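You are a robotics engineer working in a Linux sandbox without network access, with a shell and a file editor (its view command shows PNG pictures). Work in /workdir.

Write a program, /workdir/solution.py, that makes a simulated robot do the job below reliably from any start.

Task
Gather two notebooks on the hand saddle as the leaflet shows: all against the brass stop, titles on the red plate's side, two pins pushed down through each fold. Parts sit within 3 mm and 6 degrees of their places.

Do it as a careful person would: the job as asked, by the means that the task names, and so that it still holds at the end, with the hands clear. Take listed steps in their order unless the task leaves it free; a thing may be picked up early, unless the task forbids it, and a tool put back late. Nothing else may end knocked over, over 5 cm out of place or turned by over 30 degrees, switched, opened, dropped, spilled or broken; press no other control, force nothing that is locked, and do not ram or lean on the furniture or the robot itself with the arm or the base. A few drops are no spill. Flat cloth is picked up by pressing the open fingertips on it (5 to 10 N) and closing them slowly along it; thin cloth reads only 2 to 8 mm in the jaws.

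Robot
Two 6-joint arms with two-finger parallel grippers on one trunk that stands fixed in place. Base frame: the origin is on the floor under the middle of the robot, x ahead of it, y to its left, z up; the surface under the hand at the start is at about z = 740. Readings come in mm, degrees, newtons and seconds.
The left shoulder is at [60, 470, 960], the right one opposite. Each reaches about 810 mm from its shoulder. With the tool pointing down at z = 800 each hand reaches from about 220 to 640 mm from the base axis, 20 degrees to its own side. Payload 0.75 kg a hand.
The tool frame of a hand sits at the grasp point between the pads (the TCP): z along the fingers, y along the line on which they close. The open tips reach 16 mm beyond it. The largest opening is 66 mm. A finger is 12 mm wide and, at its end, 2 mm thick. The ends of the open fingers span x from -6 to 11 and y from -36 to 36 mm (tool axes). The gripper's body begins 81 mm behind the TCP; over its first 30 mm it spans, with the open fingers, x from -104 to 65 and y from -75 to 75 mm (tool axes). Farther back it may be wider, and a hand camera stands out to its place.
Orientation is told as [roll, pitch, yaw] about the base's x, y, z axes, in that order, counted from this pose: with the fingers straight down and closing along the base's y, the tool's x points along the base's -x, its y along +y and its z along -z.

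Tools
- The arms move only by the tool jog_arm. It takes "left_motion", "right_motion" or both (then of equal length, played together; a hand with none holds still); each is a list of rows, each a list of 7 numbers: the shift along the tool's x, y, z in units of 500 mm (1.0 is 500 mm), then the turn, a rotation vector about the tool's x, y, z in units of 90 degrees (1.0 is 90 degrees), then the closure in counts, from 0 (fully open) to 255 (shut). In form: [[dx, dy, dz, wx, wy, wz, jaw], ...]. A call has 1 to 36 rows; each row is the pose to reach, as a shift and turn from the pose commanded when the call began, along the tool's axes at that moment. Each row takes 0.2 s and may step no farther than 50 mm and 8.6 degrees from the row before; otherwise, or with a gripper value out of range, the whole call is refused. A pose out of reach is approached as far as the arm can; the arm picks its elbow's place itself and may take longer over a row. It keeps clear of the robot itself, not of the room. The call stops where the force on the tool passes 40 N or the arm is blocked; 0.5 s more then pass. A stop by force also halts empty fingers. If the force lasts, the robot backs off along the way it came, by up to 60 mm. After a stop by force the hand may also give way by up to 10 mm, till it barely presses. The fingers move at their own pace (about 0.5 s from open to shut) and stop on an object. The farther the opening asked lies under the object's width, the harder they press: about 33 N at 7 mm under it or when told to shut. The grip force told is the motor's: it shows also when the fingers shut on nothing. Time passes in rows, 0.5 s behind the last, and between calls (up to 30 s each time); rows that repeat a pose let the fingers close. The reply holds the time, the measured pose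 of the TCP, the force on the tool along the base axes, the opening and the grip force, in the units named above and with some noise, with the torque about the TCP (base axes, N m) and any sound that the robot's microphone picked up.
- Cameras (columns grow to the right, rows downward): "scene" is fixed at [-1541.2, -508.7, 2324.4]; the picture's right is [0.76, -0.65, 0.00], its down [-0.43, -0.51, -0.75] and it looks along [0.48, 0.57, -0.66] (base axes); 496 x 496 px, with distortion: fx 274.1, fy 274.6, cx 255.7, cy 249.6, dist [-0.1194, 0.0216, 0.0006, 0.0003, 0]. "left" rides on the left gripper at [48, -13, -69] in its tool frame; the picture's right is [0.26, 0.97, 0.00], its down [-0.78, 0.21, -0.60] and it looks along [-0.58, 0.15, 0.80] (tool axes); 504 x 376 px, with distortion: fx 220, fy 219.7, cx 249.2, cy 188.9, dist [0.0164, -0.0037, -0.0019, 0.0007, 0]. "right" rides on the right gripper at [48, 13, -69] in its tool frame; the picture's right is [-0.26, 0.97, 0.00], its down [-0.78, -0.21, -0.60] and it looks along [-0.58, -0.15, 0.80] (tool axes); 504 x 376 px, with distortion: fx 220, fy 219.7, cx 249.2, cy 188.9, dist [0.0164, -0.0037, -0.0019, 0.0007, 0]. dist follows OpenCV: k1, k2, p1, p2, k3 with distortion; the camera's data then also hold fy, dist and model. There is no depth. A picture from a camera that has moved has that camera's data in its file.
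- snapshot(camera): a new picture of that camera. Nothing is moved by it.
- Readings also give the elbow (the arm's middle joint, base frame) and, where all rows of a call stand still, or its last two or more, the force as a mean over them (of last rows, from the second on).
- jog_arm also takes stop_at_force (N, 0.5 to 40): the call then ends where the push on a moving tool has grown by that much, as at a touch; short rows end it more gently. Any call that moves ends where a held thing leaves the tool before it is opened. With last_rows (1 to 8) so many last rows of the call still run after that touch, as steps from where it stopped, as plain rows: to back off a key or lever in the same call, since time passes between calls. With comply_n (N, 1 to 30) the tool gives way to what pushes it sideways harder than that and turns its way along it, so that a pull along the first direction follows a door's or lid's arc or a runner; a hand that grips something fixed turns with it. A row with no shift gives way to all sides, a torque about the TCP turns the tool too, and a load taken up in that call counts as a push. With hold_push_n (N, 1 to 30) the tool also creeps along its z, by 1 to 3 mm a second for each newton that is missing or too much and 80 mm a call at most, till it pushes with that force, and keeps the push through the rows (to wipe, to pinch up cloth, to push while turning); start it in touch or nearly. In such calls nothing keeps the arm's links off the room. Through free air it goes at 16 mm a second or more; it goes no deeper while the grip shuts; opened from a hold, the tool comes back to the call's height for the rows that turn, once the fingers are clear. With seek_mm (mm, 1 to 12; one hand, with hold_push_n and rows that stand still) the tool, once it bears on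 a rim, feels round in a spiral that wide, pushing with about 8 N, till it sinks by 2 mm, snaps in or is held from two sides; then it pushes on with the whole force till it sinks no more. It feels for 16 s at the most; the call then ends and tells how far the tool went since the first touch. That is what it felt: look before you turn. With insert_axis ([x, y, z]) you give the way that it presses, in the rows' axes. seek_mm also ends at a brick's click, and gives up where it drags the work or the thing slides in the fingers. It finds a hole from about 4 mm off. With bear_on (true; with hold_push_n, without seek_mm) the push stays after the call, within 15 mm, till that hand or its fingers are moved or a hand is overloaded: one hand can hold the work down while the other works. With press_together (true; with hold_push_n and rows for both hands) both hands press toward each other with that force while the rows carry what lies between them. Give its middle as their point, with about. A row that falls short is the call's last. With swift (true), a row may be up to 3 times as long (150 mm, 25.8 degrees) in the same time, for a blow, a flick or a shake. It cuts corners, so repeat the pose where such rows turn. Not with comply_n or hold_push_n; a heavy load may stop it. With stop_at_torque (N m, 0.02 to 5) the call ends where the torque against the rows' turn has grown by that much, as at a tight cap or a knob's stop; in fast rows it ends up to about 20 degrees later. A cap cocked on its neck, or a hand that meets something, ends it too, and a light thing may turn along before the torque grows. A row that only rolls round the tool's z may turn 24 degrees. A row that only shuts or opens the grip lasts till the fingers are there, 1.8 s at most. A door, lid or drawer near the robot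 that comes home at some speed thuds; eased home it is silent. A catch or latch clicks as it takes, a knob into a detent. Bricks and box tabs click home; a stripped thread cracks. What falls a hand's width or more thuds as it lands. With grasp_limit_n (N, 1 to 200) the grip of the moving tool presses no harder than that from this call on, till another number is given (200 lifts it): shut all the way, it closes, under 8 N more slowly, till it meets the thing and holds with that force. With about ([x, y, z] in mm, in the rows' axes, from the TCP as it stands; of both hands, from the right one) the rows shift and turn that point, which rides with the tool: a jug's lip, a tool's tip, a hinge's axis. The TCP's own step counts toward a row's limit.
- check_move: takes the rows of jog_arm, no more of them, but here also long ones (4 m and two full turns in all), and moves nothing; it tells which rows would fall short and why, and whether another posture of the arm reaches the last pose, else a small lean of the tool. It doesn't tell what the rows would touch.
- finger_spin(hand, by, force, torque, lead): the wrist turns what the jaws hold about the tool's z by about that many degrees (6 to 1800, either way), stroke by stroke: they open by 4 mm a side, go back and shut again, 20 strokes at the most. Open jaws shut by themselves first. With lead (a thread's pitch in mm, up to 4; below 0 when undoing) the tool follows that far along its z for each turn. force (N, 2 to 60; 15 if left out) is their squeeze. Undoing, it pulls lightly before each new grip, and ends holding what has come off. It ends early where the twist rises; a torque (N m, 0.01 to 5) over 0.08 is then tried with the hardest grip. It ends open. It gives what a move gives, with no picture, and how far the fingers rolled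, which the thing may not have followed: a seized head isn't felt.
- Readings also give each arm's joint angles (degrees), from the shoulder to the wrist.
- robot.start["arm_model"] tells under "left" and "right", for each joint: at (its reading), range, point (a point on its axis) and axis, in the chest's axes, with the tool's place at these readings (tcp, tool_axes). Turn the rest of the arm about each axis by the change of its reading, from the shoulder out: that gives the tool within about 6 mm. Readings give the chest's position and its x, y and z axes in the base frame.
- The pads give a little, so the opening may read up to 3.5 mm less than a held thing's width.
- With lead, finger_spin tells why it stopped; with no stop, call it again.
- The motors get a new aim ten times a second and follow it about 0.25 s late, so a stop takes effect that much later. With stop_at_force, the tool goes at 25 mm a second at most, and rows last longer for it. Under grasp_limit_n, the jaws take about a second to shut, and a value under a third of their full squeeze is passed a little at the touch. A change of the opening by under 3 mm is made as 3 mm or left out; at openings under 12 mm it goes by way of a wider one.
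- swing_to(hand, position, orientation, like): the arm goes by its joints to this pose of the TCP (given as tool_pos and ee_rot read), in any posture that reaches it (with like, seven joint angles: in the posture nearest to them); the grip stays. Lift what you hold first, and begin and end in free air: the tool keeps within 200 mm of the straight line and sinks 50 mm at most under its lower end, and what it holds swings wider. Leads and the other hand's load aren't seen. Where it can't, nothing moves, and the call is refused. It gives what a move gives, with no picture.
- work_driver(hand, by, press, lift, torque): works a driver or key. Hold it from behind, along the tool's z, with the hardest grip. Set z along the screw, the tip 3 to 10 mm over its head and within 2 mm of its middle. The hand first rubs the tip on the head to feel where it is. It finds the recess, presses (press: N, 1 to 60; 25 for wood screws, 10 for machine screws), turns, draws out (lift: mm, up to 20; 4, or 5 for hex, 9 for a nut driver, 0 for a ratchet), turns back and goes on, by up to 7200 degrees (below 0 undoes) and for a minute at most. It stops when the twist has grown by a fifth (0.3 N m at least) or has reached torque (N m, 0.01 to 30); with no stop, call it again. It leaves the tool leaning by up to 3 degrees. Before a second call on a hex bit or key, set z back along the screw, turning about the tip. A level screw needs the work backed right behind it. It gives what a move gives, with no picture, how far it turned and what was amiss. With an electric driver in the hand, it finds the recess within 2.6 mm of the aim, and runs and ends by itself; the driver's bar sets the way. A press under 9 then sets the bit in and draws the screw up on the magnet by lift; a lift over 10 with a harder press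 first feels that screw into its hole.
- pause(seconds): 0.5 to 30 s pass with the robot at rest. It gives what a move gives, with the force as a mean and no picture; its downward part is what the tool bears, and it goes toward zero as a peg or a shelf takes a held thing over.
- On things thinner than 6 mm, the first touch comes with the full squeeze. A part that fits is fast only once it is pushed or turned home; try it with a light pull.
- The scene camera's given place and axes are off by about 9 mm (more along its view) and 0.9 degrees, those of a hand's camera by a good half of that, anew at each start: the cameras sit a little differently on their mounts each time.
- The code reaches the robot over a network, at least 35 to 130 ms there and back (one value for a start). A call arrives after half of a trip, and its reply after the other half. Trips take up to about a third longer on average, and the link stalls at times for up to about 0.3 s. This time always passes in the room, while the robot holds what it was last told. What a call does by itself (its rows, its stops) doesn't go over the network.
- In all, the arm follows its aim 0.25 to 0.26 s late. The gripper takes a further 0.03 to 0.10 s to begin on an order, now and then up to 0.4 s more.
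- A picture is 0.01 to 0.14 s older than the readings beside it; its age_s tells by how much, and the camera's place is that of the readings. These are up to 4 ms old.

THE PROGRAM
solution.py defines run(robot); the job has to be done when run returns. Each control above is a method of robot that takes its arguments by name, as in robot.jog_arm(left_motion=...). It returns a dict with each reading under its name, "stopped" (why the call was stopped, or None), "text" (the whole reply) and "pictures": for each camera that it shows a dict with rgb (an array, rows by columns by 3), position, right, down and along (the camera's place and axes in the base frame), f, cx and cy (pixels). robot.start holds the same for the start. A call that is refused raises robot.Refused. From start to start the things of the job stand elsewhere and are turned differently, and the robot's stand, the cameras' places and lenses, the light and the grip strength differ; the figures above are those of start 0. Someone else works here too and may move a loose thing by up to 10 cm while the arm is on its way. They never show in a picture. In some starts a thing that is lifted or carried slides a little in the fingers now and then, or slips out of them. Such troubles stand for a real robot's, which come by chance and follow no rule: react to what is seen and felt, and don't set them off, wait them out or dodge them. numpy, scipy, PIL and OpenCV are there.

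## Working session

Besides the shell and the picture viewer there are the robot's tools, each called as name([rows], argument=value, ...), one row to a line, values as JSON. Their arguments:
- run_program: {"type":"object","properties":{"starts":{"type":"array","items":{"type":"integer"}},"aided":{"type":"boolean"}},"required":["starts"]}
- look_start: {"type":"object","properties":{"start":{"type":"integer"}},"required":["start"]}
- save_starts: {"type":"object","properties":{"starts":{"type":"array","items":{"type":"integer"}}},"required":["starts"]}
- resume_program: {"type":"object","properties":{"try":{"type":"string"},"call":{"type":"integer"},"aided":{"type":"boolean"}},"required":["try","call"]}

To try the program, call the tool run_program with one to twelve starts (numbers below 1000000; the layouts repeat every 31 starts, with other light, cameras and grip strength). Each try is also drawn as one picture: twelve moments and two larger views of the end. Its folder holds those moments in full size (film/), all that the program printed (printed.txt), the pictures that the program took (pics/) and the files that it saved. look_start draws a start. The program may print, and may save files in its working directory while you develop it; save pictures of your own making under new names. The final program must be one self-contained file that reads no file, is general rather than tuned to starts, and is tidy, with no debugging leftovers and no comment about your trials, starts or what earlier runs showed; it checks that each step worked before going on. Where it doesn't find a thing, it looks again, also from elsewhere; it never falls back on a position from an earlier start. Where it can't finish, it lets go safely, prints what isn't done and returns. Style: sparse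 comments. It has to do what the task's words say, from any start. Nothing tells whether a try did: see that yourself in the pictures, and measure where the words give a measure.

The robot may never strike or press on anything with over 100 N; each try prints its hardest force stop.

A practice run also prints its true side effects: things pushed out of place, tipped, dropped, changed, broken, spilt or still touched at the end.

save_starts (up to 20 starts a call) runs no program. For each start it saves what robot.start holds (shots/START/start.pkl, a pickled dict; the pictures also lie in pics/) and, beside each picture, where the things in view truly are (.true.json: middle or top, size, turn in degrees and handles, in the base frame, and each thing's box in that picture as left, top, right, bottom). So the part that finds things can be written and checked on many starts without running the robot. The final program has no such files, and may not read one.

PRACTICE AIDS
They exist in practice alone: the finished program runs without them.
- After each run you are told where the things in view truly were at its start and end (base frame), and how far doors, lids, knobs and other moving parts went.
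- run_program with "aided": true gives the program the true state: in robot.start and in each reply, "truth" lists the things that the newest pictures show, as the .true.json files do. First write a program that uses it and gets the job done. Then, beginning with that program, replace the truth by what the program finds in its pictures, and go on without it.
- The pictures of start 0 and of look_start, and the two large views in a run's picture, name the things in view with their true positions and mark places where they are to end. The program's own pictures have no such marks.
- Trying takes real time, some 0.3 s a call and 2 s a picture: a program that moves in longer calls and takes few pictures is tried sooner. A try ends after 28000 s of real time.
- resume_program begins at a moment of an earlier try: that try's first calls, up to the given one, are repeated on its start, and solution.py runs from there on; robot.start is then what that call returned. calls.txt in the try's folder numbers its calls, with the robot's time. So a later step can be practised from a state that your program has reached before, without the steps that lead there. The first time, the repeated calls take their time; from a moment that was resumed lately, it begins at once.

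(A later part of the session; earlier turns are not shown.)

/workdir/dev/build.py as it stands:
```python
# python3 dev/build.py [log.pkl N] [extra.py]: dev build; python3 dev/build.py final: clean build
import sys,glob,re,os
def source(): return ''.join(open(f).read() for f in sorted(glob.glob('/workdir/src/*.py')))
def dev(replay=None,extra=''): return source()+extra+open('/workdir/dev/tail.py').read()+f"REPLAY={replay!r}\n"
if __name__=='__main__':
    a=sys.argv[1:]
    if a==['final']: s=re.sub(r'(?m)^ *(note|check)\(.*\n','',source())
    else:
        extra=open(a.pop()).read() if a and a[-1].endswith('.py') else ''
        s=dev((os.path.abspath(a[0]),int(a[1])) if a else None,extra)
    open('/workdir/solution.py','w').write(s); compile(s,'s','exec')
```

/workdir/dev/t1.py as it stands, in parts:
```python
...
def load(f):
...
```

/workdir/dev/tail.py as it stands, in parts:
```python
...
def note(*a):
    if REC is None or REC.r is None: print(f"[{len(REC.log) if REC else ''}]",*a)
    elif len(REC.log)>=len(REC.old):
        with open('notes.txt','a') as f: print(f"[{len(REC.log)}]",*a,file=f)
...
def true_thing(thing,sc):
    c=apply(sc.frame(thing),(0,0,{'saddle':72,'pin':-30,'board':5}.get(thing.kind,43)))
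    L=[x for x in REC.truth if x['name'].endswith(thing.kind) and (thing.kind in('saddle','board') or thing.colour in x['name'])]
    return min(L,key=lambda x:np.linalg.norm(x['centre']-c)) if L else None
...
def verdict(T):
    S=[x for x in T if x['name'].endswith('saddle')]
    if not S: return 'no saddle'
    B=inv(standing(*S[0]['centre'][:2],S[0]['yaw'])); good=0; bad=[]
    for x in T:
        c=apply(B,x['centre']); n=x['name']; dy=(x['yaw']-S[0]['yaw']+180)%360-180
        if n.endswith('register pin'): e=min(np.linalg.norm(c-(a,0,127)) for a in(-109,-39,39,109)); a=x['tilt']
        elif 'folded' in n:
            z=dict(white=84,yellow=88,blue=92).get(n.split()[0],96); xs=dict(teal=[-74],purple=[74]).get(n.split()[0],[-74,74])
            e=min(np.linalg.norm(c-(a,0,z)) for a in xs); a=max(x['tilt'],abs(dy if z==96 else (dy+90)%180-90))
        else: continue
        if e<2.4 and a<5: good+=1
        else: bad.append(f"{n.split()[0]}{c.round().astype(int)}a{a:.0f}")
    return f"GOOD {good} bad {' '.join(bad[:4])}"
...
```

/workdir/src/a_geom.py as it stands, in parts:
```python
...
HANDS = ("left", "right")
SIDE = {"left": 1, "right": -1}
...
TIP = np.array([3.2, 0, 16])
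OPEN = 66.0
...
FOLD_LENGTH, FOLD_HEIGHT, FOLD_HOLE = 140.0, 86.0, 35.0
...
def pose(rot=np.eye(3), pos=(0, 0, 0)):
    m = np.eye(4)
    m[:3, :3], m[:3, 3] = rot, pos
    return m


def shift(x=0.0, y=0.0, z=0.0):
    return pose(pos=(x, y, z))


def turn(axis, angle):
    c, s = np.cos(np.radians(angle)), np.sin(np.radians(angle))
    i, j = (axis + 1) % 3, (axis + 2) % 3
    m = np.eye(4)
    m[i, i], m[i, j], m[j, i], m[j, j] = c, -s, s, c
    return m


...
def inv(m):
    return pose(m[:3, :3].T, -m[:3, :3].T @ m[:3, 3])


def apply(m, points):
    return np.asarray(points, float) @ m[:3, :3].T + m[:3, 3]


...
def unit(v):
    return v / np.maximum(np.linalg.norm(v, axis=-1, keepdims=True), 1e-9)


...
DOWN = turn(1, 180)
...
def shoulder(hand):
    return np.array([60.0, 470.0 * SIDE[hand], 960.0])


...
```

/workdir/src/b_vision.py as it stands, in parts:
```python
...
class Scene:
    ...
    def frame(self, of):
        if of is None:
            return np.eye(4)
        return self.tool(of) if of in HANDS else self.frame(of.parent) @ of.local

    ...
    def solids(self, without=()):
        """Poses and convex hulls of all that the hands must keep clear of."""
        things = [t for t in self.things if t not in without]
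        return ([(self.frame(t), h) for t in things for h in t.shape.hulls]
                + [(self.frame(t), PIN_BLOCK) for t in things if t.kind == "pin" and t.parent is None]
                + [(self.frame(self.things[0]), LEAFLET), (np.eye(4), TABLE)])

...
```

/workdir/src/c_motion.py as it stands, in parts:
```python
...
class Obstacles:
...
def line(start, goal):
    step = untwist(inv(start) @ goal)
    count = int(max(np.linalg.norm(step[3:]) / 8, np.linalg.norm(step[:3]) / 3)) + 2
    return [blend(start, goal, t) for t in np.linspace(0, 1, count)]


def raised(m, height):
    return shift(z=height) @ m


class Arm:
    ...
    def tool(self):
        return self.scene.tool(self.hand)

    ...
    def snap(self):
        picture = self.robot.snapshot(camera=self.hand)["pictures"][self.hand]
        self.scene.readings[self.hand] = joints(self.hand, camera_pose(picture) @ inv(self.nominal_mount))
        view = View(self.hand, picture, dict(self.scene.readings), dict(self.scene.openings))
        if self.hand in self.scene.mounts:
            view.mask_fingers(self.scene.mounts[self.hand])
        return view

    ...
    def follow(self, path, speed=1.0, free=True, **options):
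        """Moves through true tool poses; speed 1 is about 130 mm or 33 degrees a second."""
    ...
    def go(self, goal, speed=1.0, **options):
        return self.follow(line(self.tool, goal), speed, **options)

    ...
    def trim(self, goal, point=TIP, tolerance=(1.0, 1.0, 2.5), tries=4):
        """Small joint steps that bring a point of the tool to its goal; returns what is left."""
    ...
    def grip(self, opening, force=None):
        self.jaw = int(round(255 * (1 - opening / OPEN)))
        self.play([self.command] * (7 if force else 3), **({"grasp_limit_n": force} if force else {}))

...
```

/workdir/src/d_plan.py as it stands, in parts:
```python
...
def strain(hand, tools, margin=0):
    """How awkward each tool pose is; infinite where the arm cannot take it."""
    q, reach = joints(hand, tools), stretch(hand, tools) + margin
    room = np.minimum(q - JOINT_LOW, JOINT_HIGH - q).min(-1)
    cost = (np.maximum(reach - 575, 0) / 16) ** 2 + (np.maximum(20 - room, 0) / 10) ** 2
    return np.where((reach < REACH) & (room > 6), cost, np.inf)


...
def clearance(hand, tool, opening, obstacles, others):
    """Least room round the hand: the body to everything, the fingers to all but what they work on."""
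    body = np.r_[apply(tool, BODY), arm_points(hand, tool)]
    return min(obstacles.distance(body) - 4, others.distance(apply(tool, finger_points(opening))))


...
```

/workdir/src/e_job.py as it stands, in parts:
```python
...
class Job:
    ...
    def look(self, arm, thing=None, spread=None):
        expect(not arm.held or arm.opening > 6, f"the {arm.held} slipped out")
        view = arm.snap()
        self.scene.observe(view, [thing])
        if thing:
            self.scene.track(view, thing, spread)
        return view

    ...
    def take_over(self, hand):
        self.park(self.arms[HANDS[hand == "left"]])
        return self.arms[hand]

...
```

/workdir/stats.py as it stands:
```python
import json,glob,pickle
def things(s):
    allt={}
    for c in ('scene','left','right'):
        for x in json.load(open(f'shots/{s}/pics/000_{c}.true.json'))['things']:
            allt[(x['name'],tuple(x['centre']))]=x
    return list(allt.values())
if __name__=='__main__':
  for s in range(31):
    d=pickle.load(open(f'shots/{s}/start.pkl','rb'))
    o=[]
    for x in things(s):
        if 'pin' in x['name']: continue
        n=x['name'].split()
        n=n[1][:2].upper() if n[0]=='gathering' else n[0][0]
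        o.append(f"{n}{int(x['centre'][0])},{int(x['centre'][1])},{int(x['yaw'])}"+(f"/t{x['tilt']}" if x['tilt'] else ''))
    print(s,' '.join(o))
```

```bash
cd /workdir && sed -i "s/c=apply(B,x\['centre'\]); n=x\['name'\]; dy=(x\['yaw'\]-S\[0\]\['yaw'\]+180)%360-180/c=apply(B,x['centre']); n=x['name']; dy=(x.get('yaw',0)-S[0]['yaw']+180)%360-180/" dev/tail.py && cat runs/023_start2/notes.txt | cut -c1-150 | tail -25; cat runs/022_start2/notes.txt | cut -c1-150 | tail -22; python3 stats.py | head -40
```

```text
[63] TRIAL white 10 18 0 6 0 0.5 [15.3, 10.1, 0.0]
[70] STOPPED stopped in row 4 (left hand): the held thing left the tool; the commanded pose is now the measured one
[70] TRIAL white 10 18 -30 0 0 0.6 [18.6, 10.3, 0.0]
[79] TRIAL white 10 18 -30 0 4 0.5 [18.3, 10.2, 18.0, 't1']
[88] STOPPED stopped in row 4 (left hand): the held thing left the tool; the commanded pose is now the measured one
[88] TRIAL white 10 18 30 0 0 0.5 [16.2, 7.6, 0.0]
[97] STOPPED stopped in row 4 (left hand): the held thing left the tool; the commanded pose is now the measured one
[97] TRIAL white 10 18 -30 0 -15 0.5 [17.1, 8.9, 0.0]
[105] STOPPED stopped in row 4 (left hand): the held thing left the tool; the commanded pose is now the measured one
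[105] TRIAL white 10 18 30 0 15 0.5 [16.2, 8.3, 0.0]
[114] STOPPED stopped in row 4 (left hand): the held thing left the tool; the commanded pose is now the measured one
[114] TRIAL white 20 18 -30 0 0 0.6 [17.4, 18.5, 0.0]
[122] STOPPED stopped in row 4 (left hand): the held thing left the tool; the commanded pose is now the measured one
[122] TRIAL white 4 18 0 0 0 0.6 [15.3, 5.3, 0.0]
[134] TRIAL white 10 40 0 0 0 0.6 [30.6, 9.7, 30.3, 't1', 30.3, 30.3]
[144] TRIAL white 10 40 -30 0 -15 0.5 [33.3, 8.8, 28.2, 't12']
[154] STOPPED stopped in row 6 (left hand): the held thing left the tool; the commanded pose is now the measured one
[154] TRIAL white 10 6 0 0 0 0.6 [5.7, 11.8, 5.7, 't0', 0.0]
[163] STOPPED stopped in row 4 (left hand): the held thing left the tool; the commanded pose is now the measured one
[163] TRIAL white 10 6 -30 0 -15 0.5 [8.4, 12.7, 0.0]
[172] STOPPED stopped in row 5 (left hand): the force on the tool passed its limit at 40 N (the readings are from after the stop); the commanded pose 
[172] TRIAL blue 25 18 -30 0 -15 0.5 [17.4, 26.0, 2.4, 't2']
[181] STOPPED stopped in row 4 (left hand): the held thing left the tool; the commanded pose is now the measured one
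[181] TRIAL teal 200 18 0 0 0 0.5 [13.5, 26.5, 0.0]
[184] cpu 12
[19] facing [-5.4, -2.5, -3.5] [1.6, 1.6, 1.4, 1.5, 1.5, 1.6, 1.5, 1.6, 1.4, 1.5, 1.5, 1.5, 1.4]
[32] STOPPED stopped in row 6 (right hand): the held thing left the tool; the commanded pose is now the measured one
[33] TRIAL 10 18 -30 0 -15 o18.9 tip1,-1,-2 f2,5,0 t0 | o16.8 tip-2,-1,5 f-2,5,4 t3 | o16.2 tip-2,0,7 f-3,7,5 t4 | o14.7 tip-2,-1,16 f-5,6,11 t9 | o0.
[51] TRIAL 10 18 -30 0 0 o18.3 tip0,-1,-1 f-0,6,0 t0 | o18.0 tip-0,2,0 f-1,9,1 t2 | o13.8 tip-1,-1,6 f-1,5,0 t1 | o13.5 tip-1,1,10 f-2,8,5 t1 | o13.5 
[69] TRIAL 10 18 -30 0 8 o18.0 tip1,-0,-1 f0,5,-0 t0 | o15.3 tip-0,1,3 f0,7,-0 t0 | o14.7 tip0,1,6 f1,7,2 t2 | o9.3 tip0,1,12 f0,7,1 t1 | o2.7 tip-2,-
[86] STOPPED stopped in row 6 (right hand): the held thing left the tool; the commanded pose is now the measured one
[87] TRIAL 10 18 -30 0 -7 o21.3 tip-1,-1,-6 f4,5,-0 t0 | o21.0 tip1,0,-5 f5,5,1 t2 | o19.8 tip1,-1,-1 f5,4,3 t4 | o18.9 tip2,-1,7 f4,3,9 t7 | o5.7 tip
[103] STOPPED stopped in row 6 (right hand): the held thing left the tool; the commanded pose is now the measured one
[104] TRIAL 10 18 -30 0 15 o18.3 tip0,-1,-2 f2,5,-0 t0 | o14.1 tip-0,0,5 f3,7,1 t1 | o13.2 tip-0,-1,7 f3,5,2 t2 | o5.7 tip-2,-1,16 f2,5,-0 t0 | o0.0 t
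[123] TRIAL 10 18 -15 0 0 o17.7 tip-1,-2,-2 f1,4,0 t0 | o14.7 tip-1,-2,3 f1,4,0 t0 | o14.4 tip-1,-1,5 f1,4,3 t0 | o14.4 tip-1,-2,13 f1,4,10 t0 | o14.4
[142] TRIAL 10 18 -30 10 0 o14.1 tip-1,1,5 f-0,8,2 t1 | o12.3 tip-2,1,9 f-1,10,3 t4 | o11.1 tip-3,6,12 f-2,15,5 t7 | o2.4 tip-2,2,22 f-2,11,4 t5 | o2.
[161] TRIAL 200 30 -30 0 -15 o21.3 tip2,-2,3 f-0,4,1 t0 | o19.2 tip2,-3,6 f-0,3,1 t1 | o19.2 tip1,-3,6 f-1,3,2 t1 | o19.2 tip1,-1,8 f-1,6,4 t2 | o19.2
[164] cpu 11
0 SA511,14,-89 w342,332,-89 w601,-355,-39 y341,-108,42 y594,333,75 b447,303,-89 b350,-308,-89 t344,162,-89 p455,-277,-89 BO451,13,-89
1 SA541,4,105 w312,288,-80 w603,-272,71/t11 y286,-140,-92/t11 y613,280,70/t11 b441,286,-90 b323,-347,-54 t344,112,9 p441,-312,88 BO440,-4,-90
2 SA522,53,-85 w330,357,-85 w591,-233,-85 y370,-111,-85 y526,378,88 b437,336,-85 b409,-350,95 t351,164,-179 p496,-216,-99 BO462,47,-85
3 SA505,-41,-92 w343,345,-83 w609,-333,114/t11 y357,-183,-20 y615,313,-77/t11 b470,301,59 b331,-356,-92 t371,89,69 p437,-329,-92 BO445,-40,-92
4 SA497,-80,-85 w342,315,-90 w615,-347,178/t9 y325,-162,-135 y595,343,49 b448,335,113 b340,-325,-90 t370,141,-90 p461,-340,-74 BO446,-5,-90
5 SA578,67,118 w374,365,-88 w623,-238,-92 y383,-79,85 y646,410,-82/t11 b504,438,101 b361,-316,-70 t333,169,-97/t11 p513,-349,-60 BO488,48,-88
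6 SA599,48,-102 w416,346,-91 w633,-271,-124 y402,-69,169 y628,352,-86 b520,315,-91 b427,-329,-96 t405,125,-14 p515,-265,-91 BO518,25,-91
7 SA509,23,-92 w353,393,99 w616,-261,-20/t8 y339,-120,-92 y610,363,-24 b461,315,-92 b321,-361,-93 t367,168,-12 p436,-304,91 BO450,25,-92
8 SA560,42,-90 w395,362,-90 w649,-304,155 y395,-108,-90 y641,305,90/t11 b500,332,-90 b370,-325,114 t395,192,-90 p493,-214,73 BO500,42,-90
9 SA538,-16,-70 w346,304,-91 w589,-259,178 y336,-166,-91 y574,338,-142 b450,272,-91 b329,-365,-114 t302,134,102 p457,-331,-88 BO444,-18,-91
10 SA549,0,-91 w376,323,-108 w634,-295,-85/t11 y370,-143,23 y641,350,-137 b500,311,-75 b371,-352,-96 t400,135,43 p482,-288,-91 BO489,2,-91
11 SA559,39,72 w346,364,-91 w565,-273,78 y340,-106,-91 y565,309,126 b450,333,-91 b322,-315,-119 t334,205,102 p456,-251,86 BO447,43,-91
12 SA511,60,-89 w328,403,135 w576,-210,18 y351,-68,-153 y579,435,178 b556,322,-17 b336,-331,-79 t331,249,-155 p455,-231,-89 BO451,59,-89
13 SA490,19,100 w291,376,-94/t11 w581,-369,-178 y336,-141,-90 y566,256,174 b514,385,-10 b418,-373,-2 t312,208,91 p483,-240,89 BO442,9,-90
14 SA646,137,-96 w456,427,-91 w674,-274,-49 y451,-43,-91 y679,430,-95 b561,396,-91 b431,-268,121 t450,235,-71 p555,-184,-91 BO558,106,-91
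15 SA543,41,-109 w321,342,-90 w590,-347,-165 y354,-108,119 y583,382,-162 b427,313,-90 b321,-387,-93 t335,143,141 p430,-267,-90 BO428,23,-90
16 SA500,7,-92 w344,331,-92 w602,-234,86/t11 y331,-139,-92 y616,267,-80/t11 b488,347,-123 b311,-399,57 t325,148,-16 p453,-333,65 BO440,8,-92
17 SA596,67,-87 w314,261,-81/t11 w602,-293,-102 y367,-144,-176 y595,411,7 b456,351,99 b359,-317,112 t460,186,-98 p489,-261,-87 BO475,29,-87
18 SA568,19,118 w386,357,-91 w634,-251,79/t11 y378,-113,-91 y625,304,58 b490,325,-91 b375,-283,-91 t369,191,-100 p476,-367,87 BO486,35,-91
19 SA487,82,94 w325,402,-65 w617,-273,54/t9 y328,-75,-100 y553,333,-91 b448,334,-91 b315,-247,64 t358,170,-104 p470,-328,75 BO444,44,-91
20 SA501,8,-92 w350,335,-92 w571,-374,-16 y330,-135,-92 y569,375,-68 b453,300,-92 b303,-370,105 t320,153,-80 p429,-279,-92 BO441,11,-92
21 SA527,-24,-93 w358,305,51 w605,-253,173 y354,-166,-93 y581,311,-85 b481,268,-93 b363,-329,78 t369,134,-93 p533,-393,-123 BO467,-21,-93
22 SA511,68,-89 w334,435,-92 w589,-226,-48 y332,-82,68 y590,366,-157 b434,446,83 b361,-275,76 t349,207,107 p456,-223,-89 BO451,67,-89
23 SA567,68,-86 w338,384,89/t11 w609,-179,-86 y413,-93,-86 y633,312,-155 b516,439,-23 b425,-263,-86 t376,196,141 p528,-225,-86 BO507,64,-86
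24 SA545,62,66 w317,384,80 w608,-295,-131 y357,-124,-103 y586,354,-103 b444,332,-88 b370,-257,-173 t320,186,117 p477,-380,-80 BO462,23,-87
25 SA509,48,-88 w333,362,-88 w604,-313,43 y329,-123,-84 y607,418,117/t11 b481,438,-83 b356,-278,-88 t339,192,-88 p460,-244,-88 BO449,46,-88
26 SA547,-29,80 w382,378,125 w616,-322,-168 y352,-119,111 y628,288,1 b548,400,160 b381,-312,-91 t388,158,-91 p487,-284,-91 BO491,6,-91
27 SA518,49,-94 w365,331,-100 w545,-243,-94 y333,-83,-160 y606,327,110 b477,342,-94 b333,-260,-94 t380,180,179 p440,-236,-94 BO458,53,-94
28 SA501,-20,-90 w335,347,78 w566,-312,159 y352,-119,172 y620,286,-51/t8 b441,270,-90 b336,-340,-90 t333,99,-127 p441,-310,-90 BO441,-20,-90
29 SA519,15,-88 w342,328,-88 w589,-315,106 y367,-134,-167 y620,365,-14/t8 b433,346,98 b371,-362,-105 t338,137,-1 p471,-277,-88 BO460,13,-88
30 SA522,12,-91 w352,419,82 w593,-316,-54 y340,-120,-105 y590,245,-179 b468,303,-91 b327,-319,-99 t331,158,64 p447,-255,95 BO462,14,-91
```

```bash
cd /workdir && cat > dev/g2.py <<'EOF'

def gather(self,fold,half,layer):
    scene=self.scene
    def G(depth,along,across,off):
        c=np.array([3.2+4.9*np.clip(along/8,-1,1)*-1*SGN,0,16])
        return shift(off,0,FOLD_HEIGHT-depth)@turn(0,across)@turn(1,along)@DOWN@shift(*-c)
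    SGN=1
    if apply(G(40,30,0,0),[(-1.7,0,16),(8.1,0,16)])[:,2].min()<FOLD_HEIGHT-41: SGN=-1
    best=[]
    for t in scene.things:
        if t.kind in('section','cover') and t.local[2,2]>.997:
            ob=Obstacles(scene.solids([t]))
            for h in HANDS:
                fl=max((0,180),key=lambda s:(scene.frame(t)@turn(2,s))[:3,0]@unit(scene.frame(t)[:3,3]-shoulder(h)))
                T=[scene.frame(t)@turn(2,fl)@G(d,al,ac,o) for f,d,al,ac,o in TRIALS]
                best.append((sum(np.isfinite(strain(h,m)) and clearance(h,m,66,ob,ob)>8 for m in T)-(t.kind=='cover')*KIND,len(best),t,h,fl))
    _,_,fold,hand,flip=max(best); note('using',fold,hand); ob=Obstacles(scene.solids([fold]))
    arm=self.take_over(hand); home=scene.frame(fold)@turn(2,flip)
    for force,depth,along,across,off in TRIALS:
        F=lambda: scene.frame(fold)@turn(2,flip)
        g=G(depth,along,across,off)
        if not(np.isfinite(strain(hand,F()@g)) and clearance(hand,F()@g,66,ob,ob)>6): note('skip',force,depth,along,across,off); continue
        arm.jaw=0; (arm.travel if np.linalg.norm((arm.tool-F()@g)[:3,3])>140 else arm.go)(raised(F()@g,depth+12)); self.look(arm,fold,(1,1,3,4,4,1))
        if fold.support<.6: note('lost',fold.support); break
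        arm.go(F()@g,.5); arm.trim(F()@g,tolerance=(1.5,1.5,2.5),tries=2); p0=arm.tool.copy()
        if force>0: arm.grip(0,force)
        else:
            arm.grip(0,4); arm.grip(arm.opening+force,200)
        o=[arm.opening,f"({arm.reply[hand+'_finger_force']:.0f}N)"]
        ok=arm.go(raised(p0,45),.4); o.append(arm.opening)
        if ok:
            arm.snap(); o.append(f"t{true_thing(fold,scene)['tilt']}")
            ok=arm.follow(line(arm.tool,raised(p0,75))+line(raised(p0,75),raised(p0,45))[1:],1.0); o.append(arm.opening)
        if ok:
            arm.snap(); o.append(f"t{true_thing(fold,scene)['tilt']}")
            ok=arm.go(raised(p0,(o[0]-arm.opening)/.73),.3)
        note('TRIAL',force,depth,along,across,off,*o)
        arm.grip(OPEN); arm.go(raised(p0,depth+12),.5)
    raise EndOfLog
Job.gather=gather
_n=note if 'note' in globals() else None
KIND=2
TRIALS=[(10,d,0,0,0) for d in(50,44,38,32,26,20)]+[(10,d,-25,0,0) for d in(50,44,38,32,26)]+[(10,40,0,8,0),(10,40,0,-14,0),(10,40,0,0,15),(5,40,0,0,0),(5,28,0,0,0),(-2,40,0,0,0),(-2,28,0,0,0),(16,40,-25,0,0)]
EOF
python3 dev/build.py dev/g2.py
```

```text
(no output)
```

run_program(starts=[2,3,4], aided=true)

```text
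start 2: the program ran to its end; ended at 322 s after 205 calls; force stops 0; side effects: none; picture: runs/024_start2/film.png
truly, at the start (base frame, mm): gathering saddle middle [522.0, 53.0, 824.0], turned -85.0 degrees; white folded section middle [330.0, 357.0, 795.0], turned -85.0 degrees; white folded section middle [591.0, -233.0, 795.0], turned -85.0 degrees; yellow folded section middle [370.0, -111.0, 795.0], turned -85.0 degrees; yellow folded section middle [526.0, 378.0, 795.0], turned 88.0 degrees; blue folded section middle [437.0, 336.0, 795.0], turned -85.0 degrees; blue folded section middle [409.0, -350.0, 795.0], turned 95.0 degrees; teal folded cover middle [351.0, 164.0, 795.0], turned -179.0 degrees; purple folded cover middle [496.0, -216.0, 795.0], turned -99.0 degrees; red register pin middle [334.0, 60.0, 782.0], turned -85.0 degrees; red register pin middle [338.0, 11.0, 782.0], turned -85.0 degrees; red register pin middle [389.0, 65.0, 782.0], turned -85.0 degrees; red register pin middle [393.0, 15.0, 782.0], turned -85.0 degrees; gathering board middle [462.0, 47.0, 757.0], turned -85.0 degrees
truly, at the end (base frame, mm): gathering saddle middle [522.0, 53.0, 824.0], turned -85.0 degrees; white folded section middle [330.0, 357.0, 795.0], turned -85.0 degrees; white folded section middle [591.0, -233.0, 795.0], turned -85.0 degrees; yellow folded section middle [370.0, -111.0, 795.0], turned -85.0 degrees; yellow folded section middle [526.0, 378.0, 795.0], turned 88.0 degrees; blue folded section middle [437.0, 336.0, 795.0], turned -85.0 degrees; blue folded section middle [424.0, -340.0, 795.0], turned 97.0 degrees; teal folded cover middle [351.0, 164.0, 795.0], turned -179.0 degrees; purple folded cover middle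 [500.0, -214.0, 795.0], turned -96.0 degrees; red register pin middle [334.0, 60.0, 782.0], turned -85.0 degrees; red register pin middle [338.0, 10.0, 782.0], turned -85.0 degrees; red register pin middle [389.0, 65.0, 782.0], turned -85.0 degrees; red register pin middle [393.0, 15.0, 782.0], turned -85.0 degrees; gathering board middle [462.0, 47.0, 757.0], turned -85.0 degrees; address label middle [519.0, 705.0, 816.0], turned -90.0 degrees
GOOD 0 bad white[-320 -165   43]a0 white[291  44  43]a0 yellow[ 150 -166   43]a0 yellow[-323   32   43]a7

start 3: the program ran to its end; ended at 364 s after 220 calls; force stops 0; side effects: none; picture: runs/024_start3/film.png
truly, at the start (base frame, mm): gathering saddle middle [505.0, -41.0, 824.0], turned -92.0 degrees; white folded section middle [343.0, 345.0, 795.0], turned -83.0 degrees; white folded section middle [609.0, -333.0, 788.0], turned 114.0 degrees; yellow folded section middle [357.0, -183.0, 795.0], turned -20.0 degrees; yellow folded section middle [615.0, 313.0, 788.0], turned -77.0 degrees; blue folded section middle [470.0, 301.0, 795.0], turned 59.0 degrees; blue folded section middle [331.0, -356.0, 795.0], turned -92.0 degrees; teal folded cover middle [371.0, 89.0, 795.0], turned 69.0 degrees; purple folded cover middle [437.0, -329.0, 795.0], turned -92.0 degrees; red register pin middle [320.0, -12.0, 782.0], turned -92.0 degrees; red register pin middle [318.0, -62.0, 782.0], turned -92.0 degrees; red register pin middle [375.0, -14.0, 782.0], turned -92.0 degrees; red register pin middle [373.0, -64.0, 782.0], turned -92.0 degrees; gathering board middle [445.0, -40.0, 757.0], turned -92.0 degrees
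truly, at the end (base frame, mm): gathering saddle middle [505.0, -41.0, 824.0], turned -92.0 degrees; white folded section middle [343.0, 345.0, 795.0], turned -83.0 degrees; white folded section middle [609.0, -333.0, 788.0], turned 114.0 degrees; yellow folded section middle [357.0, -183.0, 795.0], turned -20.0 degrees; yellow folded section middle [615.0, 313.0, 788.0], turned -77.0 degrees; blue folded section middle [457.0, 314.0, 795.0], turned 63.0 degrees; blue folded section middle [331.0, -356.0, 795.0], turned -92.0 degrees; teal folded cover middle [371.0, 89.0, 795.0], turned 69.0 degrees; purple folded cover middle [437.0, -329.0, 795.0], turned -92.0 degrees; address label middle [519.0, 655.0, 816.0], turned -90.0 degrees; label feeder middle [572.0, 655.0, 777.0], turned -90.0 degrees; gathering board middle [445.0, -40.0, 757.0], turned -92.0 degrees; brown mailer right inner wall middle [404.0, 694.0, 741.0], turned to -0.0 degrees (shut 90.0, open 0.0); gathering leaflet middle [806.0, 77.0, 873.0], turned -95.0 degrees
truly, parts that move: brown mailer right inner wall turns from 90 (shut) to 0 (open) degrees: -0 at the start, -0 to -0 on the way, -0 at the end
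GOOD 0 bad white[-380 -175   43]a9 white[288 114  36]a26 yellow[ 147 -143   43]a72 yellow[-358   98   36]a15

start 4: the program ran to its end; ended at 289 s after 166 calls; force stops 0; side effects: none; picture: runs/024_start4/film.png
truly, at the start (base frame, mm): gathering saddle middle [497.0, -80.0, 824.0], turned -85.0 degrees; white folded section middle [342.0, 315.0, 795.0], turned -90.0 degrees; white folded section middle [615.0, -347.0, 794.0], turned 178.0 degrees; yellow folded section middle [325.0, -162.0, 795.0], turned -135.0 degrees; yellow folded section middle [595.0, 343.0, 795.0], turned 49.0 degrees; blue folded section middle [448.0, 335.0, 795.0], turned 113.0 degrees; blue folded section middle [340.0, -325.0, 795.0], turned -90.0 degrees; teal folded cover middle [370.0, 141.0, 795.0], turned -90.0 degrees; purple folded cover middle [461.0, -340.0, 795.0], turned -74.0 degrees; red register pin middle [320.0, 19.0, 782.0], turned -90.0 degrees; red register pin middle [320.0, -31.0, 782.0], turned -90.0 degrees; red register pin middle [375.0, 19.0, 782.0], turned -90.0 degrees; red register pin middle [375.0, -31.0, 782.0], turned -90.0 degrees; gathering board middle [446.0, -5.0, 757.0], turned -90.0 degrees
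truly, at the end (base frame, mm): gathering saddle middle [497.0, -80.0, 824.0], turned -85.0 degrees; white folded section middle [342.0, 315.0, 795.0], turned -90.0 degrees; white folded section middle [615.0, -347.0, 794.0], turned 179.0 degrees; yellow folded section middle [325.0, -162.0, 795.0], turned -135.0 degrees; yellow folded section middle [595.0, 343.0, 795.0], turned 49.0 degrees; blue folded section middle [448.0, 335.0, 795.0], turned 113.0 degrees; blue folded section middle [334.0, -336.0, 795.0], turned -93.0 degrees; teal folded cover middle [370.0, 141.0, 795.0], turned -90.0 degrees; purple folded cover middle [461.0, -340.0, 795.0], turned -74.0 degrees; red register pin middle [320.0, 19.0, 782.0], turned -90.0 degrees; red register pin middle [320.0, -31.0, 782.0], turned -90.0 degrees; red register pin middle [375.0, 19.0, 782.0], turned -90.0 degrees; red register pin middle [375.0, -31.0, 782.0], turned -90.0 degrees; gathering board middle [446.0, -5.0, 757.0], turned -90.0 degrees; address label middle [519.0, 705.0, 816.0], turned -90.0 degrees
GOOD 0 bad white[-407 -120   43]a5 white[276  94  42]a84 yellow[  67 -178   43]a50 yellow[-413  134   43]a46
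```

```bash
cd /workdir && for s in 2 3 4; do grep -v STOPPED runs/024_start$s/notes.txt | grep -v facing | cut -c1-100 | sed 's/TRIAL //'; done
```

```text
[19] using blue section right
[28] 10 50 0 0 0 39.3 (8N) 39.0 t0 39.0 t0
[39] 10 44 0 0 0 34.8 (8N) 34.5 t1 34.5 t1
[50] 10 38 0 0 0 30.6 (8N) 30.6 t0 30.6 t0
[62] 10 32 0 0 0 25.5 (8N) 25.5 t0 25.5 t0
[73] 10 26 0 0 0 22.2 (9N) 22.2 t0 22.2 t1
[81] 10 20 0 0 0 17.1 (7N) 0.0
[92] 10 50 -25 0 0 40.5 (10N) 39.9 t1 39.9 t0
[103] 10 44 -25 0 0 35.4 (10N) 35.4 t0 35.4 t0
[115] 10 38 -25 0 0 29.4 (9N) 29.4 t0 29.4 t0
[126] 10 32 -25 0 0 26.4 (10N) 26.4 t0 26.4 t0
[138] 10 26 -25 0 0 21.3 (9N) 21.0 t0 21.0 t0
[146] 10 40 0 8 0 30.6 (10N) 7.5
[154] 10 40 0 -14 0 32.4 (9N) 7.2
[162] 10 40 0 0 15 31.5 (9N) 4.8
[169] 5 40 0 0 0 33.3 (5N) 12.9
[176] 5 28 0 0 0 26.1 (4N) 6.3
[186] -2 40 0 0 0 31.8 (6N) 29.4
[194] -2 28 0 0 0 25.2 (7N) 22.5
[202] 16 40 -25 0 0 31.2 (15N) 8.4
[205] cpu 11
[19] using blue section left
[29] 10 50 0 0 0 38.6 (8N) 38.6 t1 38.6 t0
[40] 10 44 0 0 0 34.3 (10N) 34.3 t0 34.3 t1
[52] 10 38 0 0 0 29.0 (8N) 29.0 t0 29.0 t0
[64] 10 32 0 0 0 24.8 (10N) 24.8 t0 24.8 t0
[76] 10 26 0 0 0 20.5 (8N) 20.5 t0 20.5 t0
[85] 10 20 0 0 0 18.2 (9N) 18.2 t0 0.0
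[96] 10 50 -25 0 0 39.6 (9N) 39.6 t0 39.6 t0
[107] 10 44 -25 0 0 34.3 (8N) 34.3 t0 34.3 t0
[118] 10 38 -25 0 0 30.4 (9N) 30.4 t0 30.4 t1
[129] 10 32 -25 0 0 25.1 (9N) 25.1 t0 25.1 t0
[140] 10 26 -25 0 0 21.4 (9N) 21.1 t0 21.1 t1
[149] 10 40 0 8 0 30.0 (9N) 8.9
[157] 10 40 0 -14 0 32.7 (8N) 8.9
[164] 10 40 0 0 15 33.0 (9N) 13.2
[173] 5 40 0 0 0 32.0 (6N) 12.9
[182] 5 28 0 0 0 23.1 (6N) 4.0
[195] -2 40 0 0 0 31.4 (11N) 31.4 t1 31.4 t0
[207] -2 28 0 0 0 24.1 (10N) 24.1 t0 24.1 t1
[217] 16 40 -25 0 0 30.0 (16N) 29.4 t0 5.3
[220] cpu 11
[19] using blue section right
[24] 10 50 0 0 0 39.4 (9N) 18.8
[32] 10 44 0 0 0 35.0 (9N) 17.3
[41] 10 38 0 0 0 29.6 (8N) 5.8
[48] 10 32 0 0 0 27.7 (9N) 8.9
[55] 10 26 0 0 0 23.2 (8N) 0.0
[63] 10 20 0 0 0 17.2 (8N) 0.7
[71] 10 50 -25 0 0 38.9 (8N) 20.2
[79] 10 44 -25 0 0 34.3 (9N) 15.7
[87] 10 38 -25 0 0 30.7 (9N) 10.7
[94] 10 32 -25 0 0 26.0 (8N) 5.2
[101] 10 26 -25 0 0 22.1 (8N) 0.0
[109] 10 40 0 8 0 31.8 (9N) 9.1
[116] 10 40 0 -14 0 33.1 (9N) 8.8
[123] 10 40 0 0 15 33.4 (10N) 14.8
[130] 5 40 0 0 0 32.8 (3N) 13.3
[137] 5 28 0 0 0 24.0 (6N) 2.2
[146] -2 40 0 0 0 32.2 (7N) 29.9
[154] -2 28 0 0 0 23.6 (11N) 21.1
[163] 16 40 -25 0 0 30.8 (14N) 8.4
[166] cpu 10
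```

```bash
cd /workdir && python3 - <<'EOF'
import json,glob
t=json.load(open(glob.glob('shots/4/**/*left*.true.json',recursive=True)[0]))
L=t['things'] if isinstance(t,dict) else t
for x in L:
    if 'folded' in x['name'] or 'saddle' in x['name']: print(x); 
print([k for k in t] if isinstance(t,dict) else '')
EOF
cat > dev/g3.py <<'EOF'

def gather(self,fold,half,layer):
    scene=self.scene
    def G(depth,along,across,off):
        c=np.array([3.2+4.9*np.clip(along/8,-1,1)*-1*SGN,0,16])
        return shift(off,0,FOLD_HEIGHT-depth)@turn(0,across)@turn(1,along)@DOWN@shift(*-c)
    SGN=1
    if apply(G(40,30,0,0),[(-1.7,0,16),(8.1,0,16)])[:,2].min()<FOLD_HEIGHT-41: SGN=-1
    for colour,hand,force,depth,along,across,off,speed in TRIALS:
        arm=self.take_over(hand); fold=max([t for t in scene.things if t.colour==colour],key=lambda t:t.local[1,3]*SIDE[hand]); ob=Obstacles(scene.solids([fold]))
        flip=max((0,180),key=lambda s:(scene.frame(fold)@turn(2,s))[:3,0]@unit(scene.frame(fold)[:3,3]-shoulder(hand)))
        F=lambda: scene.frame(fold)@turn(2,flip)
        g=G(depth,along,across,off)
        if not(np.isfinite(strain(hand,F()@g)) and clearance(hand,F()@g,56,ob,ob)>4): note('skip',force,depth,along,across,off); continue
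        arm.jaw=40; (arm.travel if np.linalg.norm((arm.tool-F()@g)[:3,3])>100 else arm.go)(raised(F()@g,depth+12)); self.look(arm,fold,(1,1,3,4,4,1))
        if fold.support<.6: note('lost',fold.support); continue
        arm.go(F()@g,.5); arm.trim(F()@g,tolerance=(1.5,1.5,2.5),tries=2); p0=arm.tool.copy()
        arm.grip(0,force)
        o=[arm.opening,f"({arm.reply[hand+'_finger_force']:.0f}N dz{arm.tool[2,3]-p0[2,3]:.0f})"]; ok=True
        for h in (8,16,45):
            if ok: ok=arm.go(raised(p0,h),speed if h<40 else .4); o.append(arm.opening)
        if ok:
            arm.snap(); tt=true_thing(fold,scene); o.append(f"t{tt['tilt']}z{tt['centre'][2]-795:.0f}")
            ok=arm.follow(line(arm.tool,raised(p0,75))+line(raised(p0,75),raised(p0,45))[1:],1.0); o.append(arm.opening)
        if ok:
            arm.snap(); o.append(f"t{true_thing(fold,scene)['tilt']}")
            ok=arm.go(raised(p0,(o[0]-arm.opening)/.73+1),.3)
        note('TRIAL',colour,force,depth,along,across,off,speed,*o)
        arm.grip(56); arm.go(raised(p0,depth+12),.5)
    raise EndOfLog
Job.gather=gather
TRIALS=[('blue','right',f,d,al,0,0,s) for f,d,al,s in [(10,8,0,.04),(10,8,-25,.04),(10,8,0,.04),(20,8,0,.04),(5,8,0,.04),(10,30,-45,.1),(10,20,-58,.1),(10,20,35,.1),(16,30,0,.1),(20,30,0,.1)]]+[('purple','right',25,30,0,0,0,.1),('white','left',200,8,0,0,0,.04),('white','left',200,8,-25,0,0,.04),('teal','left',200,30,0,0,0,.1)]
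EOF
python3 dev/build.py runs/024_start4/log.pkl 19 dev/g3.py
```

```text
{'name': 'gathering saddle', 'centre': [497.0, -80.0, 824.0], 'size': [330.0, 110.0, 144.0], 'yaw': -85.0, 'tilt': 0, 'foot_top_z': [752.0, 896.0], 'box': [32, 110, 278, 223]}
{'name': 'white folded section', 'centre': [342.0, 315.0, 795.0], 'size': [140.0, 65.0, 86.0], 'yaw': -90.0, 'tilt': 0, 'foot_top_z': [752.0, 838.0], 'box': [406, 80, 507, 150]}
{'name': 'white folded section', 'centre': [615.0, -347.0, 794.0], 'size': [140.0, 65.0, 86.0], 'yaw': 178.0, 'tilt': 9, 'foot_top_z': [740.0, 848.0], 'box': [-6, 232, 14, 245]}
{'name': 'yellow folded section', 'centre': [325.0, -162.0, 795.0], 'size': [140.0, 65.0, 86.0], 'yaw': -135.0, 'tilt': 0, 'foot_top_z': [752.0, 838.0], 'box': [32, -4, 162, 84]}
{'name': 'yellow folded section', 'centre': [595.0, 343.0, 795.0], 'size': [140.0, 65.0, 86.0], 'yaw': 49.0, 'tilt': 0, 'foot_top_z': [752.0, 838.0]}
{'name': 'blue folded section', 'centre': [448.0, 335.0, 795.0], 'size': [140.0, 65.0, 86.0], 'yaw': 113.0, 'tilt': 0, 'foot_top_z': [752.0, 838.0], 'box': [384, 157, 506, 211]}
{'name': 'blue folded section', 'centre': [340.0, -325.0, 795.0], 'size': [140.0, 65.0, 86.0], 'yaw': -90.0, 'tilt': 0, 'foot_top_z': [752.0, 838.0], 'box': [-8, 24, 9, 33]}
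{'name': 'teal folded cover', 'centre': [370.0, 141.0, 795.0], 'size': [140.0, 64.0, 86.0], 'yaw': -90.0, 'tilt': 0, 'foot_top_z': [752.0, 838.0], 'box': [277, 71, 416, 146]}
{'name': 'purple folded cover', 'centre': [461.0, -340.0, 795.0], 'size': [140.0, 64.0, 86.0], 'yaw': -74.0, 'tilt': 0, 'foot_top_z': [752.0, 838.0], 'box': [-7, 65, 19, 118]}
['time_s', 'things']
```

resume_program(try="024_start4", call=19, aided=true)

```text
start 4: the program ran to its end; ended at 315 s after 171 calls; force stops 0; side effects: none; picture: runs/025_start4/film.png
truly, at the start (base frame, mm): gathering saddle middle [497.0, -80.0, 824.0], turned -85.0 degrees; white folded section middle [342.0, 315.0, 795.0], turned -90.0 degrees; white folded section middle [615.0, -347.0, 794.0], turned 178.0 degrees; yellow folded section middle [325.0, -162.0, 795.0], turned -135.0 degrees; yellow folded section middle [595.0, 343.0, 795.0], turned 49.0 degrees; blue folded section middle [448.0, 335.0, 795.0], turned 113.0 degrees; blue folded section middle [340.0, -325.0, 795.0], turned -90.0 degrees; teal folded cover middle [370.0, 141.0, 795.0], turned -90.0 degrees; purple folded cover middle [461.0, -340.0, 795.0], turned -74.0 degrees; red register pin middle [320.0, 19.0, 782.0], turned -90.0 degrees; red register pin middle [320.0, -31.0, 782.0], turned -90.0 degrees; red register pin middle [375.0, 19.0, 782.0], turned -90.0 degrees; red register pin middle [375.0, -31.0, 782.0], turned -90.0 degrees; gathering board middle [446.0, -5.0, 757.0], turned -90.0 degrees
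truly, at the end (base frame, mm): gathering saddle middle [497.0, -80.0, 824.0], turned -85.0 degrees; white folded section middle [344.0, 316.0, 795.0], turned -90.0 degrees; white folded section middle [615.0, -347.0, 794.0], turned 179.0 degrees; yellow folded section middle [325.0, -162.0, 795.0], turned -135.0 degrees; yellow folded section middle [595.0, 343.0, 795.0], turned 49.0 degrees; blue folded section middle [449.0, 335.0, 795.0], turned 113.0 degrees; blue folded section middle [346.0, -327.0, 795.0], turned -91.0 degrees; teal folded cover middle [371.0, 139.0, 795.0], turned -90.0 degrees; purple folded cover middle [463.0, -340.0, 795.0], turned -74.0 degrees; red register pin middle [320.0, 19.0, 782.0], turned -90.0 degrees; red register pin middle [320.0, -31.0, 782.0], turned -90.0 degrees; red register pin middle [375.0, 19.0, 782.0], turned -90.0 degrees; red register pin middle [375.0, -31.0, 782.0], turned -90.0 degrees; gathering board middle [446.0, -5.0, 757.0], turned -90.0 degrees
truly, parts that move: brown mailer right inner wall turns from 90 (shut) to 0 (open) degrees: -0 at the start, -0 to -0 on the way, -0 at the end
GOOD 0 bad white[-408 -118   43]a5 white[276  94  42]a84 yellow[  67 -178   43]a50 yellow[-413  134   43]a46
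```

```bash
cd /workdir && grep -v facing runs/025_start4/notes.txt | sed -E 's/STOPPED stopped in (row [0-9]+) \([a-z ]*\): (.{25}).*/ \1 \2/' | cut -c1-120 | sed 's/TRIAL //'
```

```text
[30] blue 10 8 0 0 0 0.04 9.5 (10N dz-1) 3.8 3.8 3.8 t0z38 3.8 t1
[43] blue 10 8 -25 0 0 0.04 9.0 (16N dz-1) 3.4 3.4 3.4 t0z36 3.4 t1
[56] blue 10 8 0 0 0 0.04 9.5 (8N dz-1) 3.1 3.1 3.1 t1z37 3.1 t1
[71] blue 20 8 0 0 0 0.04 7.7 (26N dz0) 2.8 2.8 2.8 t1z36 2.8 t1
[86] blue 5 8 0 0 0 0.04 7.6 (14N dz0) 3.2 3.2 3.2 t1z38 3.2 t1
[95]  row 4 the held thing left the t
[95] blue 10 30 -45 0 0 0.1 25.2 (8N dz-1) 18.5 12.0 0.0
[109] blue 10 20 -58 0 0 0.1 17.0 (9N dz-0) 11.4 4.7 3.4 t0z25 3.4 t0
[123] blue 10 20 35 0 0 0.1 16.1 (8N dz0) 9.4 4.6 3.6 t1z27 3.6 t1
[132]  row 5 the held thing left the t
[132] blue 16 30 0 0 0 0.1 24.4 (14N dz-2) 18.2 11.4 0.0
[141]  row 5 the held thing left the t
[141] blue 20 30 0 0 0 0.1 24.1 (18N dz-1) 16.6 11.4 0.0
[152]  row 4 the held thing left the t
[152] purple 25 30 0 0 0 0.1 21.8 (25N dz3) 17.2 9.2 0.0
[166] white 200 8 0 0 0 0.04 8.3 (33N dz-1) 2.5 2.5 2.5 t1z37 2.5 t0
[176]  row 5 the held thing left the t
[176] white 200 8 -25 0 0 0.04 5.8 (33N dz2) 2.2 2.2 0.0
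[187]  row 4 the held thing left the t
[187] teal 200 30 0 0 0 0.1 21.8 (34N dz0) 10.6 8.3 0.0
[190] cpu 10
```

```bash
cd /workdir && cat > dev/g4.py <<'EOF'

def gather(self,fold,half,layer):
    scene=self.scene
    def G(depth,along,across,off):
        c=np.array([3.2+4.9*np.clip(along/15,-1,1)*-1*SGN,0,16])
        return shift(off,0,FOLD_HEIGHT-depth)@turn(0,across)@turn(1,along)@DOWN@shift(*-c)
    SGN=1
    if apply(G(40,30,0,0),[(-1.7,0,16),(8.1,0,16)])[:,2].min()<FOLD_HEIGHT-41: SGN=-1
    for colour,hand,force,depth,along,across,off,speed in TRIALS:
        arm=self.take_over(hand); fold=max([t for t in scene.things if t.colour==colour],key=lambda t:t.local[1,3]*SIDE[hand]); ob=Obstacles(scene.solids([fold]))
        flip=max((0,180),key=lambda s:(scene.frame(fold)@turn(2,s))[:3,0]@unit(scene.frame(fold)[:3,3]-shoulder(hand)))
        F=lambda: scene.frame(fold)@turn(2,flip)
        g=G(depth,along,across,off)
        if not(np.isfinite(strain(hand,F()@g)) and clearance(hand,F()@g,40,ob,ob)>4): note('skip',force,depth,along,across,off); continue
        arm.jaw=100; (arm.travel if np.linalg.norm((arm.tool-F()@g)[:3,3])>100 else arm.go)(raised(F()@g,depth+25)); self.look(arm,fold,(1,1,3,4,4,1))
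        if fold.support<.6: note('lost',fold.support); continue
        arm.go(F()@g,.4); arm.trim(F()@g,tolerance=(1.2,1.2,2),tries=2); p0=arm.tool.copy()
        arm.grip(0,force)
        o=[arm.opening]; ok=True
        def see():
            arm.snap(); tt=true_thing(fold,scene); o.append(f"t{tt['tilt']}")
        for h in (12,30):
            if ok: ok=arm.go(raised(p0,h),speed if h<20 else .4); o.append(arm.opening)
        p1=raised(p0,30); tip=pose(F()[:3,:3],apply(p1,TIP))
        if ok:
            see()
            ok=arm.follow(line(arm.tool,raised(p0,110))+line(raised(p0,110),p1)[1:],1.3); o.append(arm.opening)
        if ok:
            see(); P=[p1]+[raised(tip@turn(*a)@inv(tip)@p1,25) for a in ((0,8),(0,-8),(1,-10),(2,20),(2,-20))]+[p1]
            ok=arm.follow([p1]+sum([line(a,b)[1:] for a,b in zip(P,P[1:])],[]),1.0); o.append(arm.opening)
        if ok:
            see()
            ok=arm.go(raised(p0,(o[0]-arm.opening)/.73+1),.3)
        note('TRIAL',force,depth,along,across,off,speed,'|',*o)
        arm.grip(40); arm.go(raised(p0,depth+25),.5)
    raise EndOfLog
Job.gather=gather
TRIALS=[('blue','right',f,d,al,ac,o,s) for f,d,al,ac,o,s in [(10,7,0,0,0,.08),(10,7,-25,0,0,.08),(10,7,-45,0,0,.08),(10,7,30,0,0,.08),(10,7,0,0,10,.08),(10,7,0,0,-20,.08),(10,7,-25,0,6,.08),(10,7,-25,0,-12,.08),(10,7,0,8,0,.08),(10,7,0,-14,0,.08),(10,7,-25,10,0,.08),(10,7,0,20,0,.08),(5,7,-25,0,0,.08),(15,7,-25,0,0,.08),(15,7,0,0,-20,.08),(10,4,-25,0,0,.08),(10,7,-25,0,0,.3)]]
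EOF
python3 dev/build.py dev/g4.py
```

```text
(no output)
```

run_program(starts=[4,2], aided=true)

```text
start 4: the program ran to its end; ended at 375 s after 226 calls; force stops 0; side effects: none; picture: runs/026_start4/film.png
truly, at the start (base frame, mm): gathering saddle middle [497.0, -80.0, 824.0], turned -85.0 degrees; white folded section middle [342.0, 315.0, 795.0], turned -90.0 degrees; white folded section middle [615.0, -347.0, 794.0], turned 178.0 degrees; yellow folded section middle [325.0, -162.0, 795.0], turned -135.0 degrees; yellow folded section middle [595.0, 343.0, 795.0], turned 49.0 degrees; blue folded section middle [448.0, 335.0, 795.0], turned 113.0 degrees; blue folded section middle [340.0, -325.0, 795.0], turned -90.0 degrees; teal folded cover middle [370.0, 141.0, 795.0], turned -90.0 degrees; purple folded cover middle [461.0, -340.0, 795.0], turned -74.0 degrees; red register pin middle [320.0, 19.0, 782.0], turned -90.0 degrees; red register pin middle [320.0, -31.0, 782.0], turned -90.0 degrees; red register pin middle [375.0, 19.0, 782.0], turned -90.0 degrees; red register pin middle [375.0, -31.0, 782.0], turned -90.0 degrees; gathering board middle [446.0, -5.0, 757.0], turned -90.0 degrees
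truly, at the end (base frame, mm): gathering saddle middle [497.0, -80.0, 824.0], turned -85.0 degrees; white folded section middle [342.0, 315.0, 795.0], turned -90.0 degrees; white folded section middle [615.0, -347.0, 794.0], turned 178.0 degrees; yellow folded section middle [325.0, -162.0, 795.0], turned -135.0 degrees; yellow folded section middle [595.0, 343.0, 795.0], turned 49.0 degrees; blue folded section middle [448.0, 335.0, 795.0], turned 113.0 degrees; blue folded section middle [361.0, -313.0, 795.0], turned -93.0 degrees; teal folded cover middle [370.0, 141.0, 795.0], turned -90.0 degrees; purple folded cover middle [461.0, -340.0, 795.0], turned -74.0 degrees; red register pin middle [320.0, 19.0, 782.0], turned -90.0 degrees; red register pin middle [320.0, -31.0, 782.0], turned -90.0 degrees; red register pin middle [375.0, 19.0, 782.0], turned -90.0 degrees; red register pin middle [375.0, -31.0, 782.0], turned -90.0 degrees; gathering board middle [446.0, -5.0, 757.0], turned -90.0 degrees; address label middle [519.0, 705.0, 816.0], turned -90.0 degrees
GOOD 0 bad white[-407 -120   43]a5 white[276  94  42]a83 yellow[  67 -178   43]a50 yellow[-413  134   43]a46

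start 2: the program ran to its end; ended at 360 s after 223 calls; force stops 0; side effects: none; picture: runs/026_start2/film.png
truly, at the start (base frame, mm): gathering saddle middle [522.0, 53.0, 824.0], turned -85.0 degrees; white folded section middle [330.0, 357.0, 795.0], turned -85.0 degrees; white folded section middle [591.0, -233.0, 795.0], turned -85.0 degrees; yellow folded section middle [370.0, -111.0, 795.0], turned -85.0 degrees; yellow folded section middle [526.0, 378.0, 795.0], turned 88.0 degrees; blue folded section middle [437.0, 336.0, 795.0], turned -85.0 degrees; blue folded section middle [409.0, -350.0, 795.0], turned 95.0 degrees; teal folded cover middle [351.0, 164.0, 795.0], turned -179.0 degrees; purple folded cover middle [496.0, -216.0, 795.0], turned -99.0 degrees; red register pin middle [334.0, 60.0, 782.0], turned -85.0 degrees; red register pin middle [338.0, 11.0, 782.0], turned -85.0 degrees; red register pin middle [389.0, 65.0, 782.0], turned -85.0 degrees; red register pin middle [393.0, 15.0, 782.0], turned -85.0 degrees; gathering board middle [462.0, 47.0, 757.0], turned -85.0 degrees
truly, at the end (base frame, mm): gathering saddle middle [522.0, 53.0, 824.0], turned -85.0 degrees; white folded section middle [330.0, 357.0, 795.0], turned -85.0 degrees; white folded section middle [591.0, -233.0, 795.0], turned -85.0 degrees; yellow folded section middle [370.0, -111.0, 795.0], turned -85.0 degrees; yellow folded section middle [526.0, 378.0, 795.0], turned 88.0 degrees; blue folded section middle [437.0, 336.0, 795.0], turned -85.0 degrees; blue folded section middle [404.0, -359.0, 795.0], turned 83.0 degrees; teal folded cover middle [351.0, 164.0, 795.0], turned -179.0 degrees; purple folded cover middle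 [496.0, -216.0, 795.0], turned -99.0 degrees; red register pin middle [334.0, 60.0, 782.0], turned -85.0 degrees; red register pin middle [338.0, 11.0, 782.0], turned -85.0 degrees; red register pin middle [389.0, 65.0, 782.0], turned -85.0 degrees; red register pin middle [393.0, 15.0, 782.0], turned -85.0 degrees; gathering board middle [462.0, 47.0, 757.0], turned -85.0 degrees; address label middle [519.0, 705.0, 816.0], turned -90.0 degrees
GOOD 0 bad white[-320 -165   43]a0 white[291  44  43]a0 yellow[ 150 -166   43]a0 yellow[-323   32   43]a7
```

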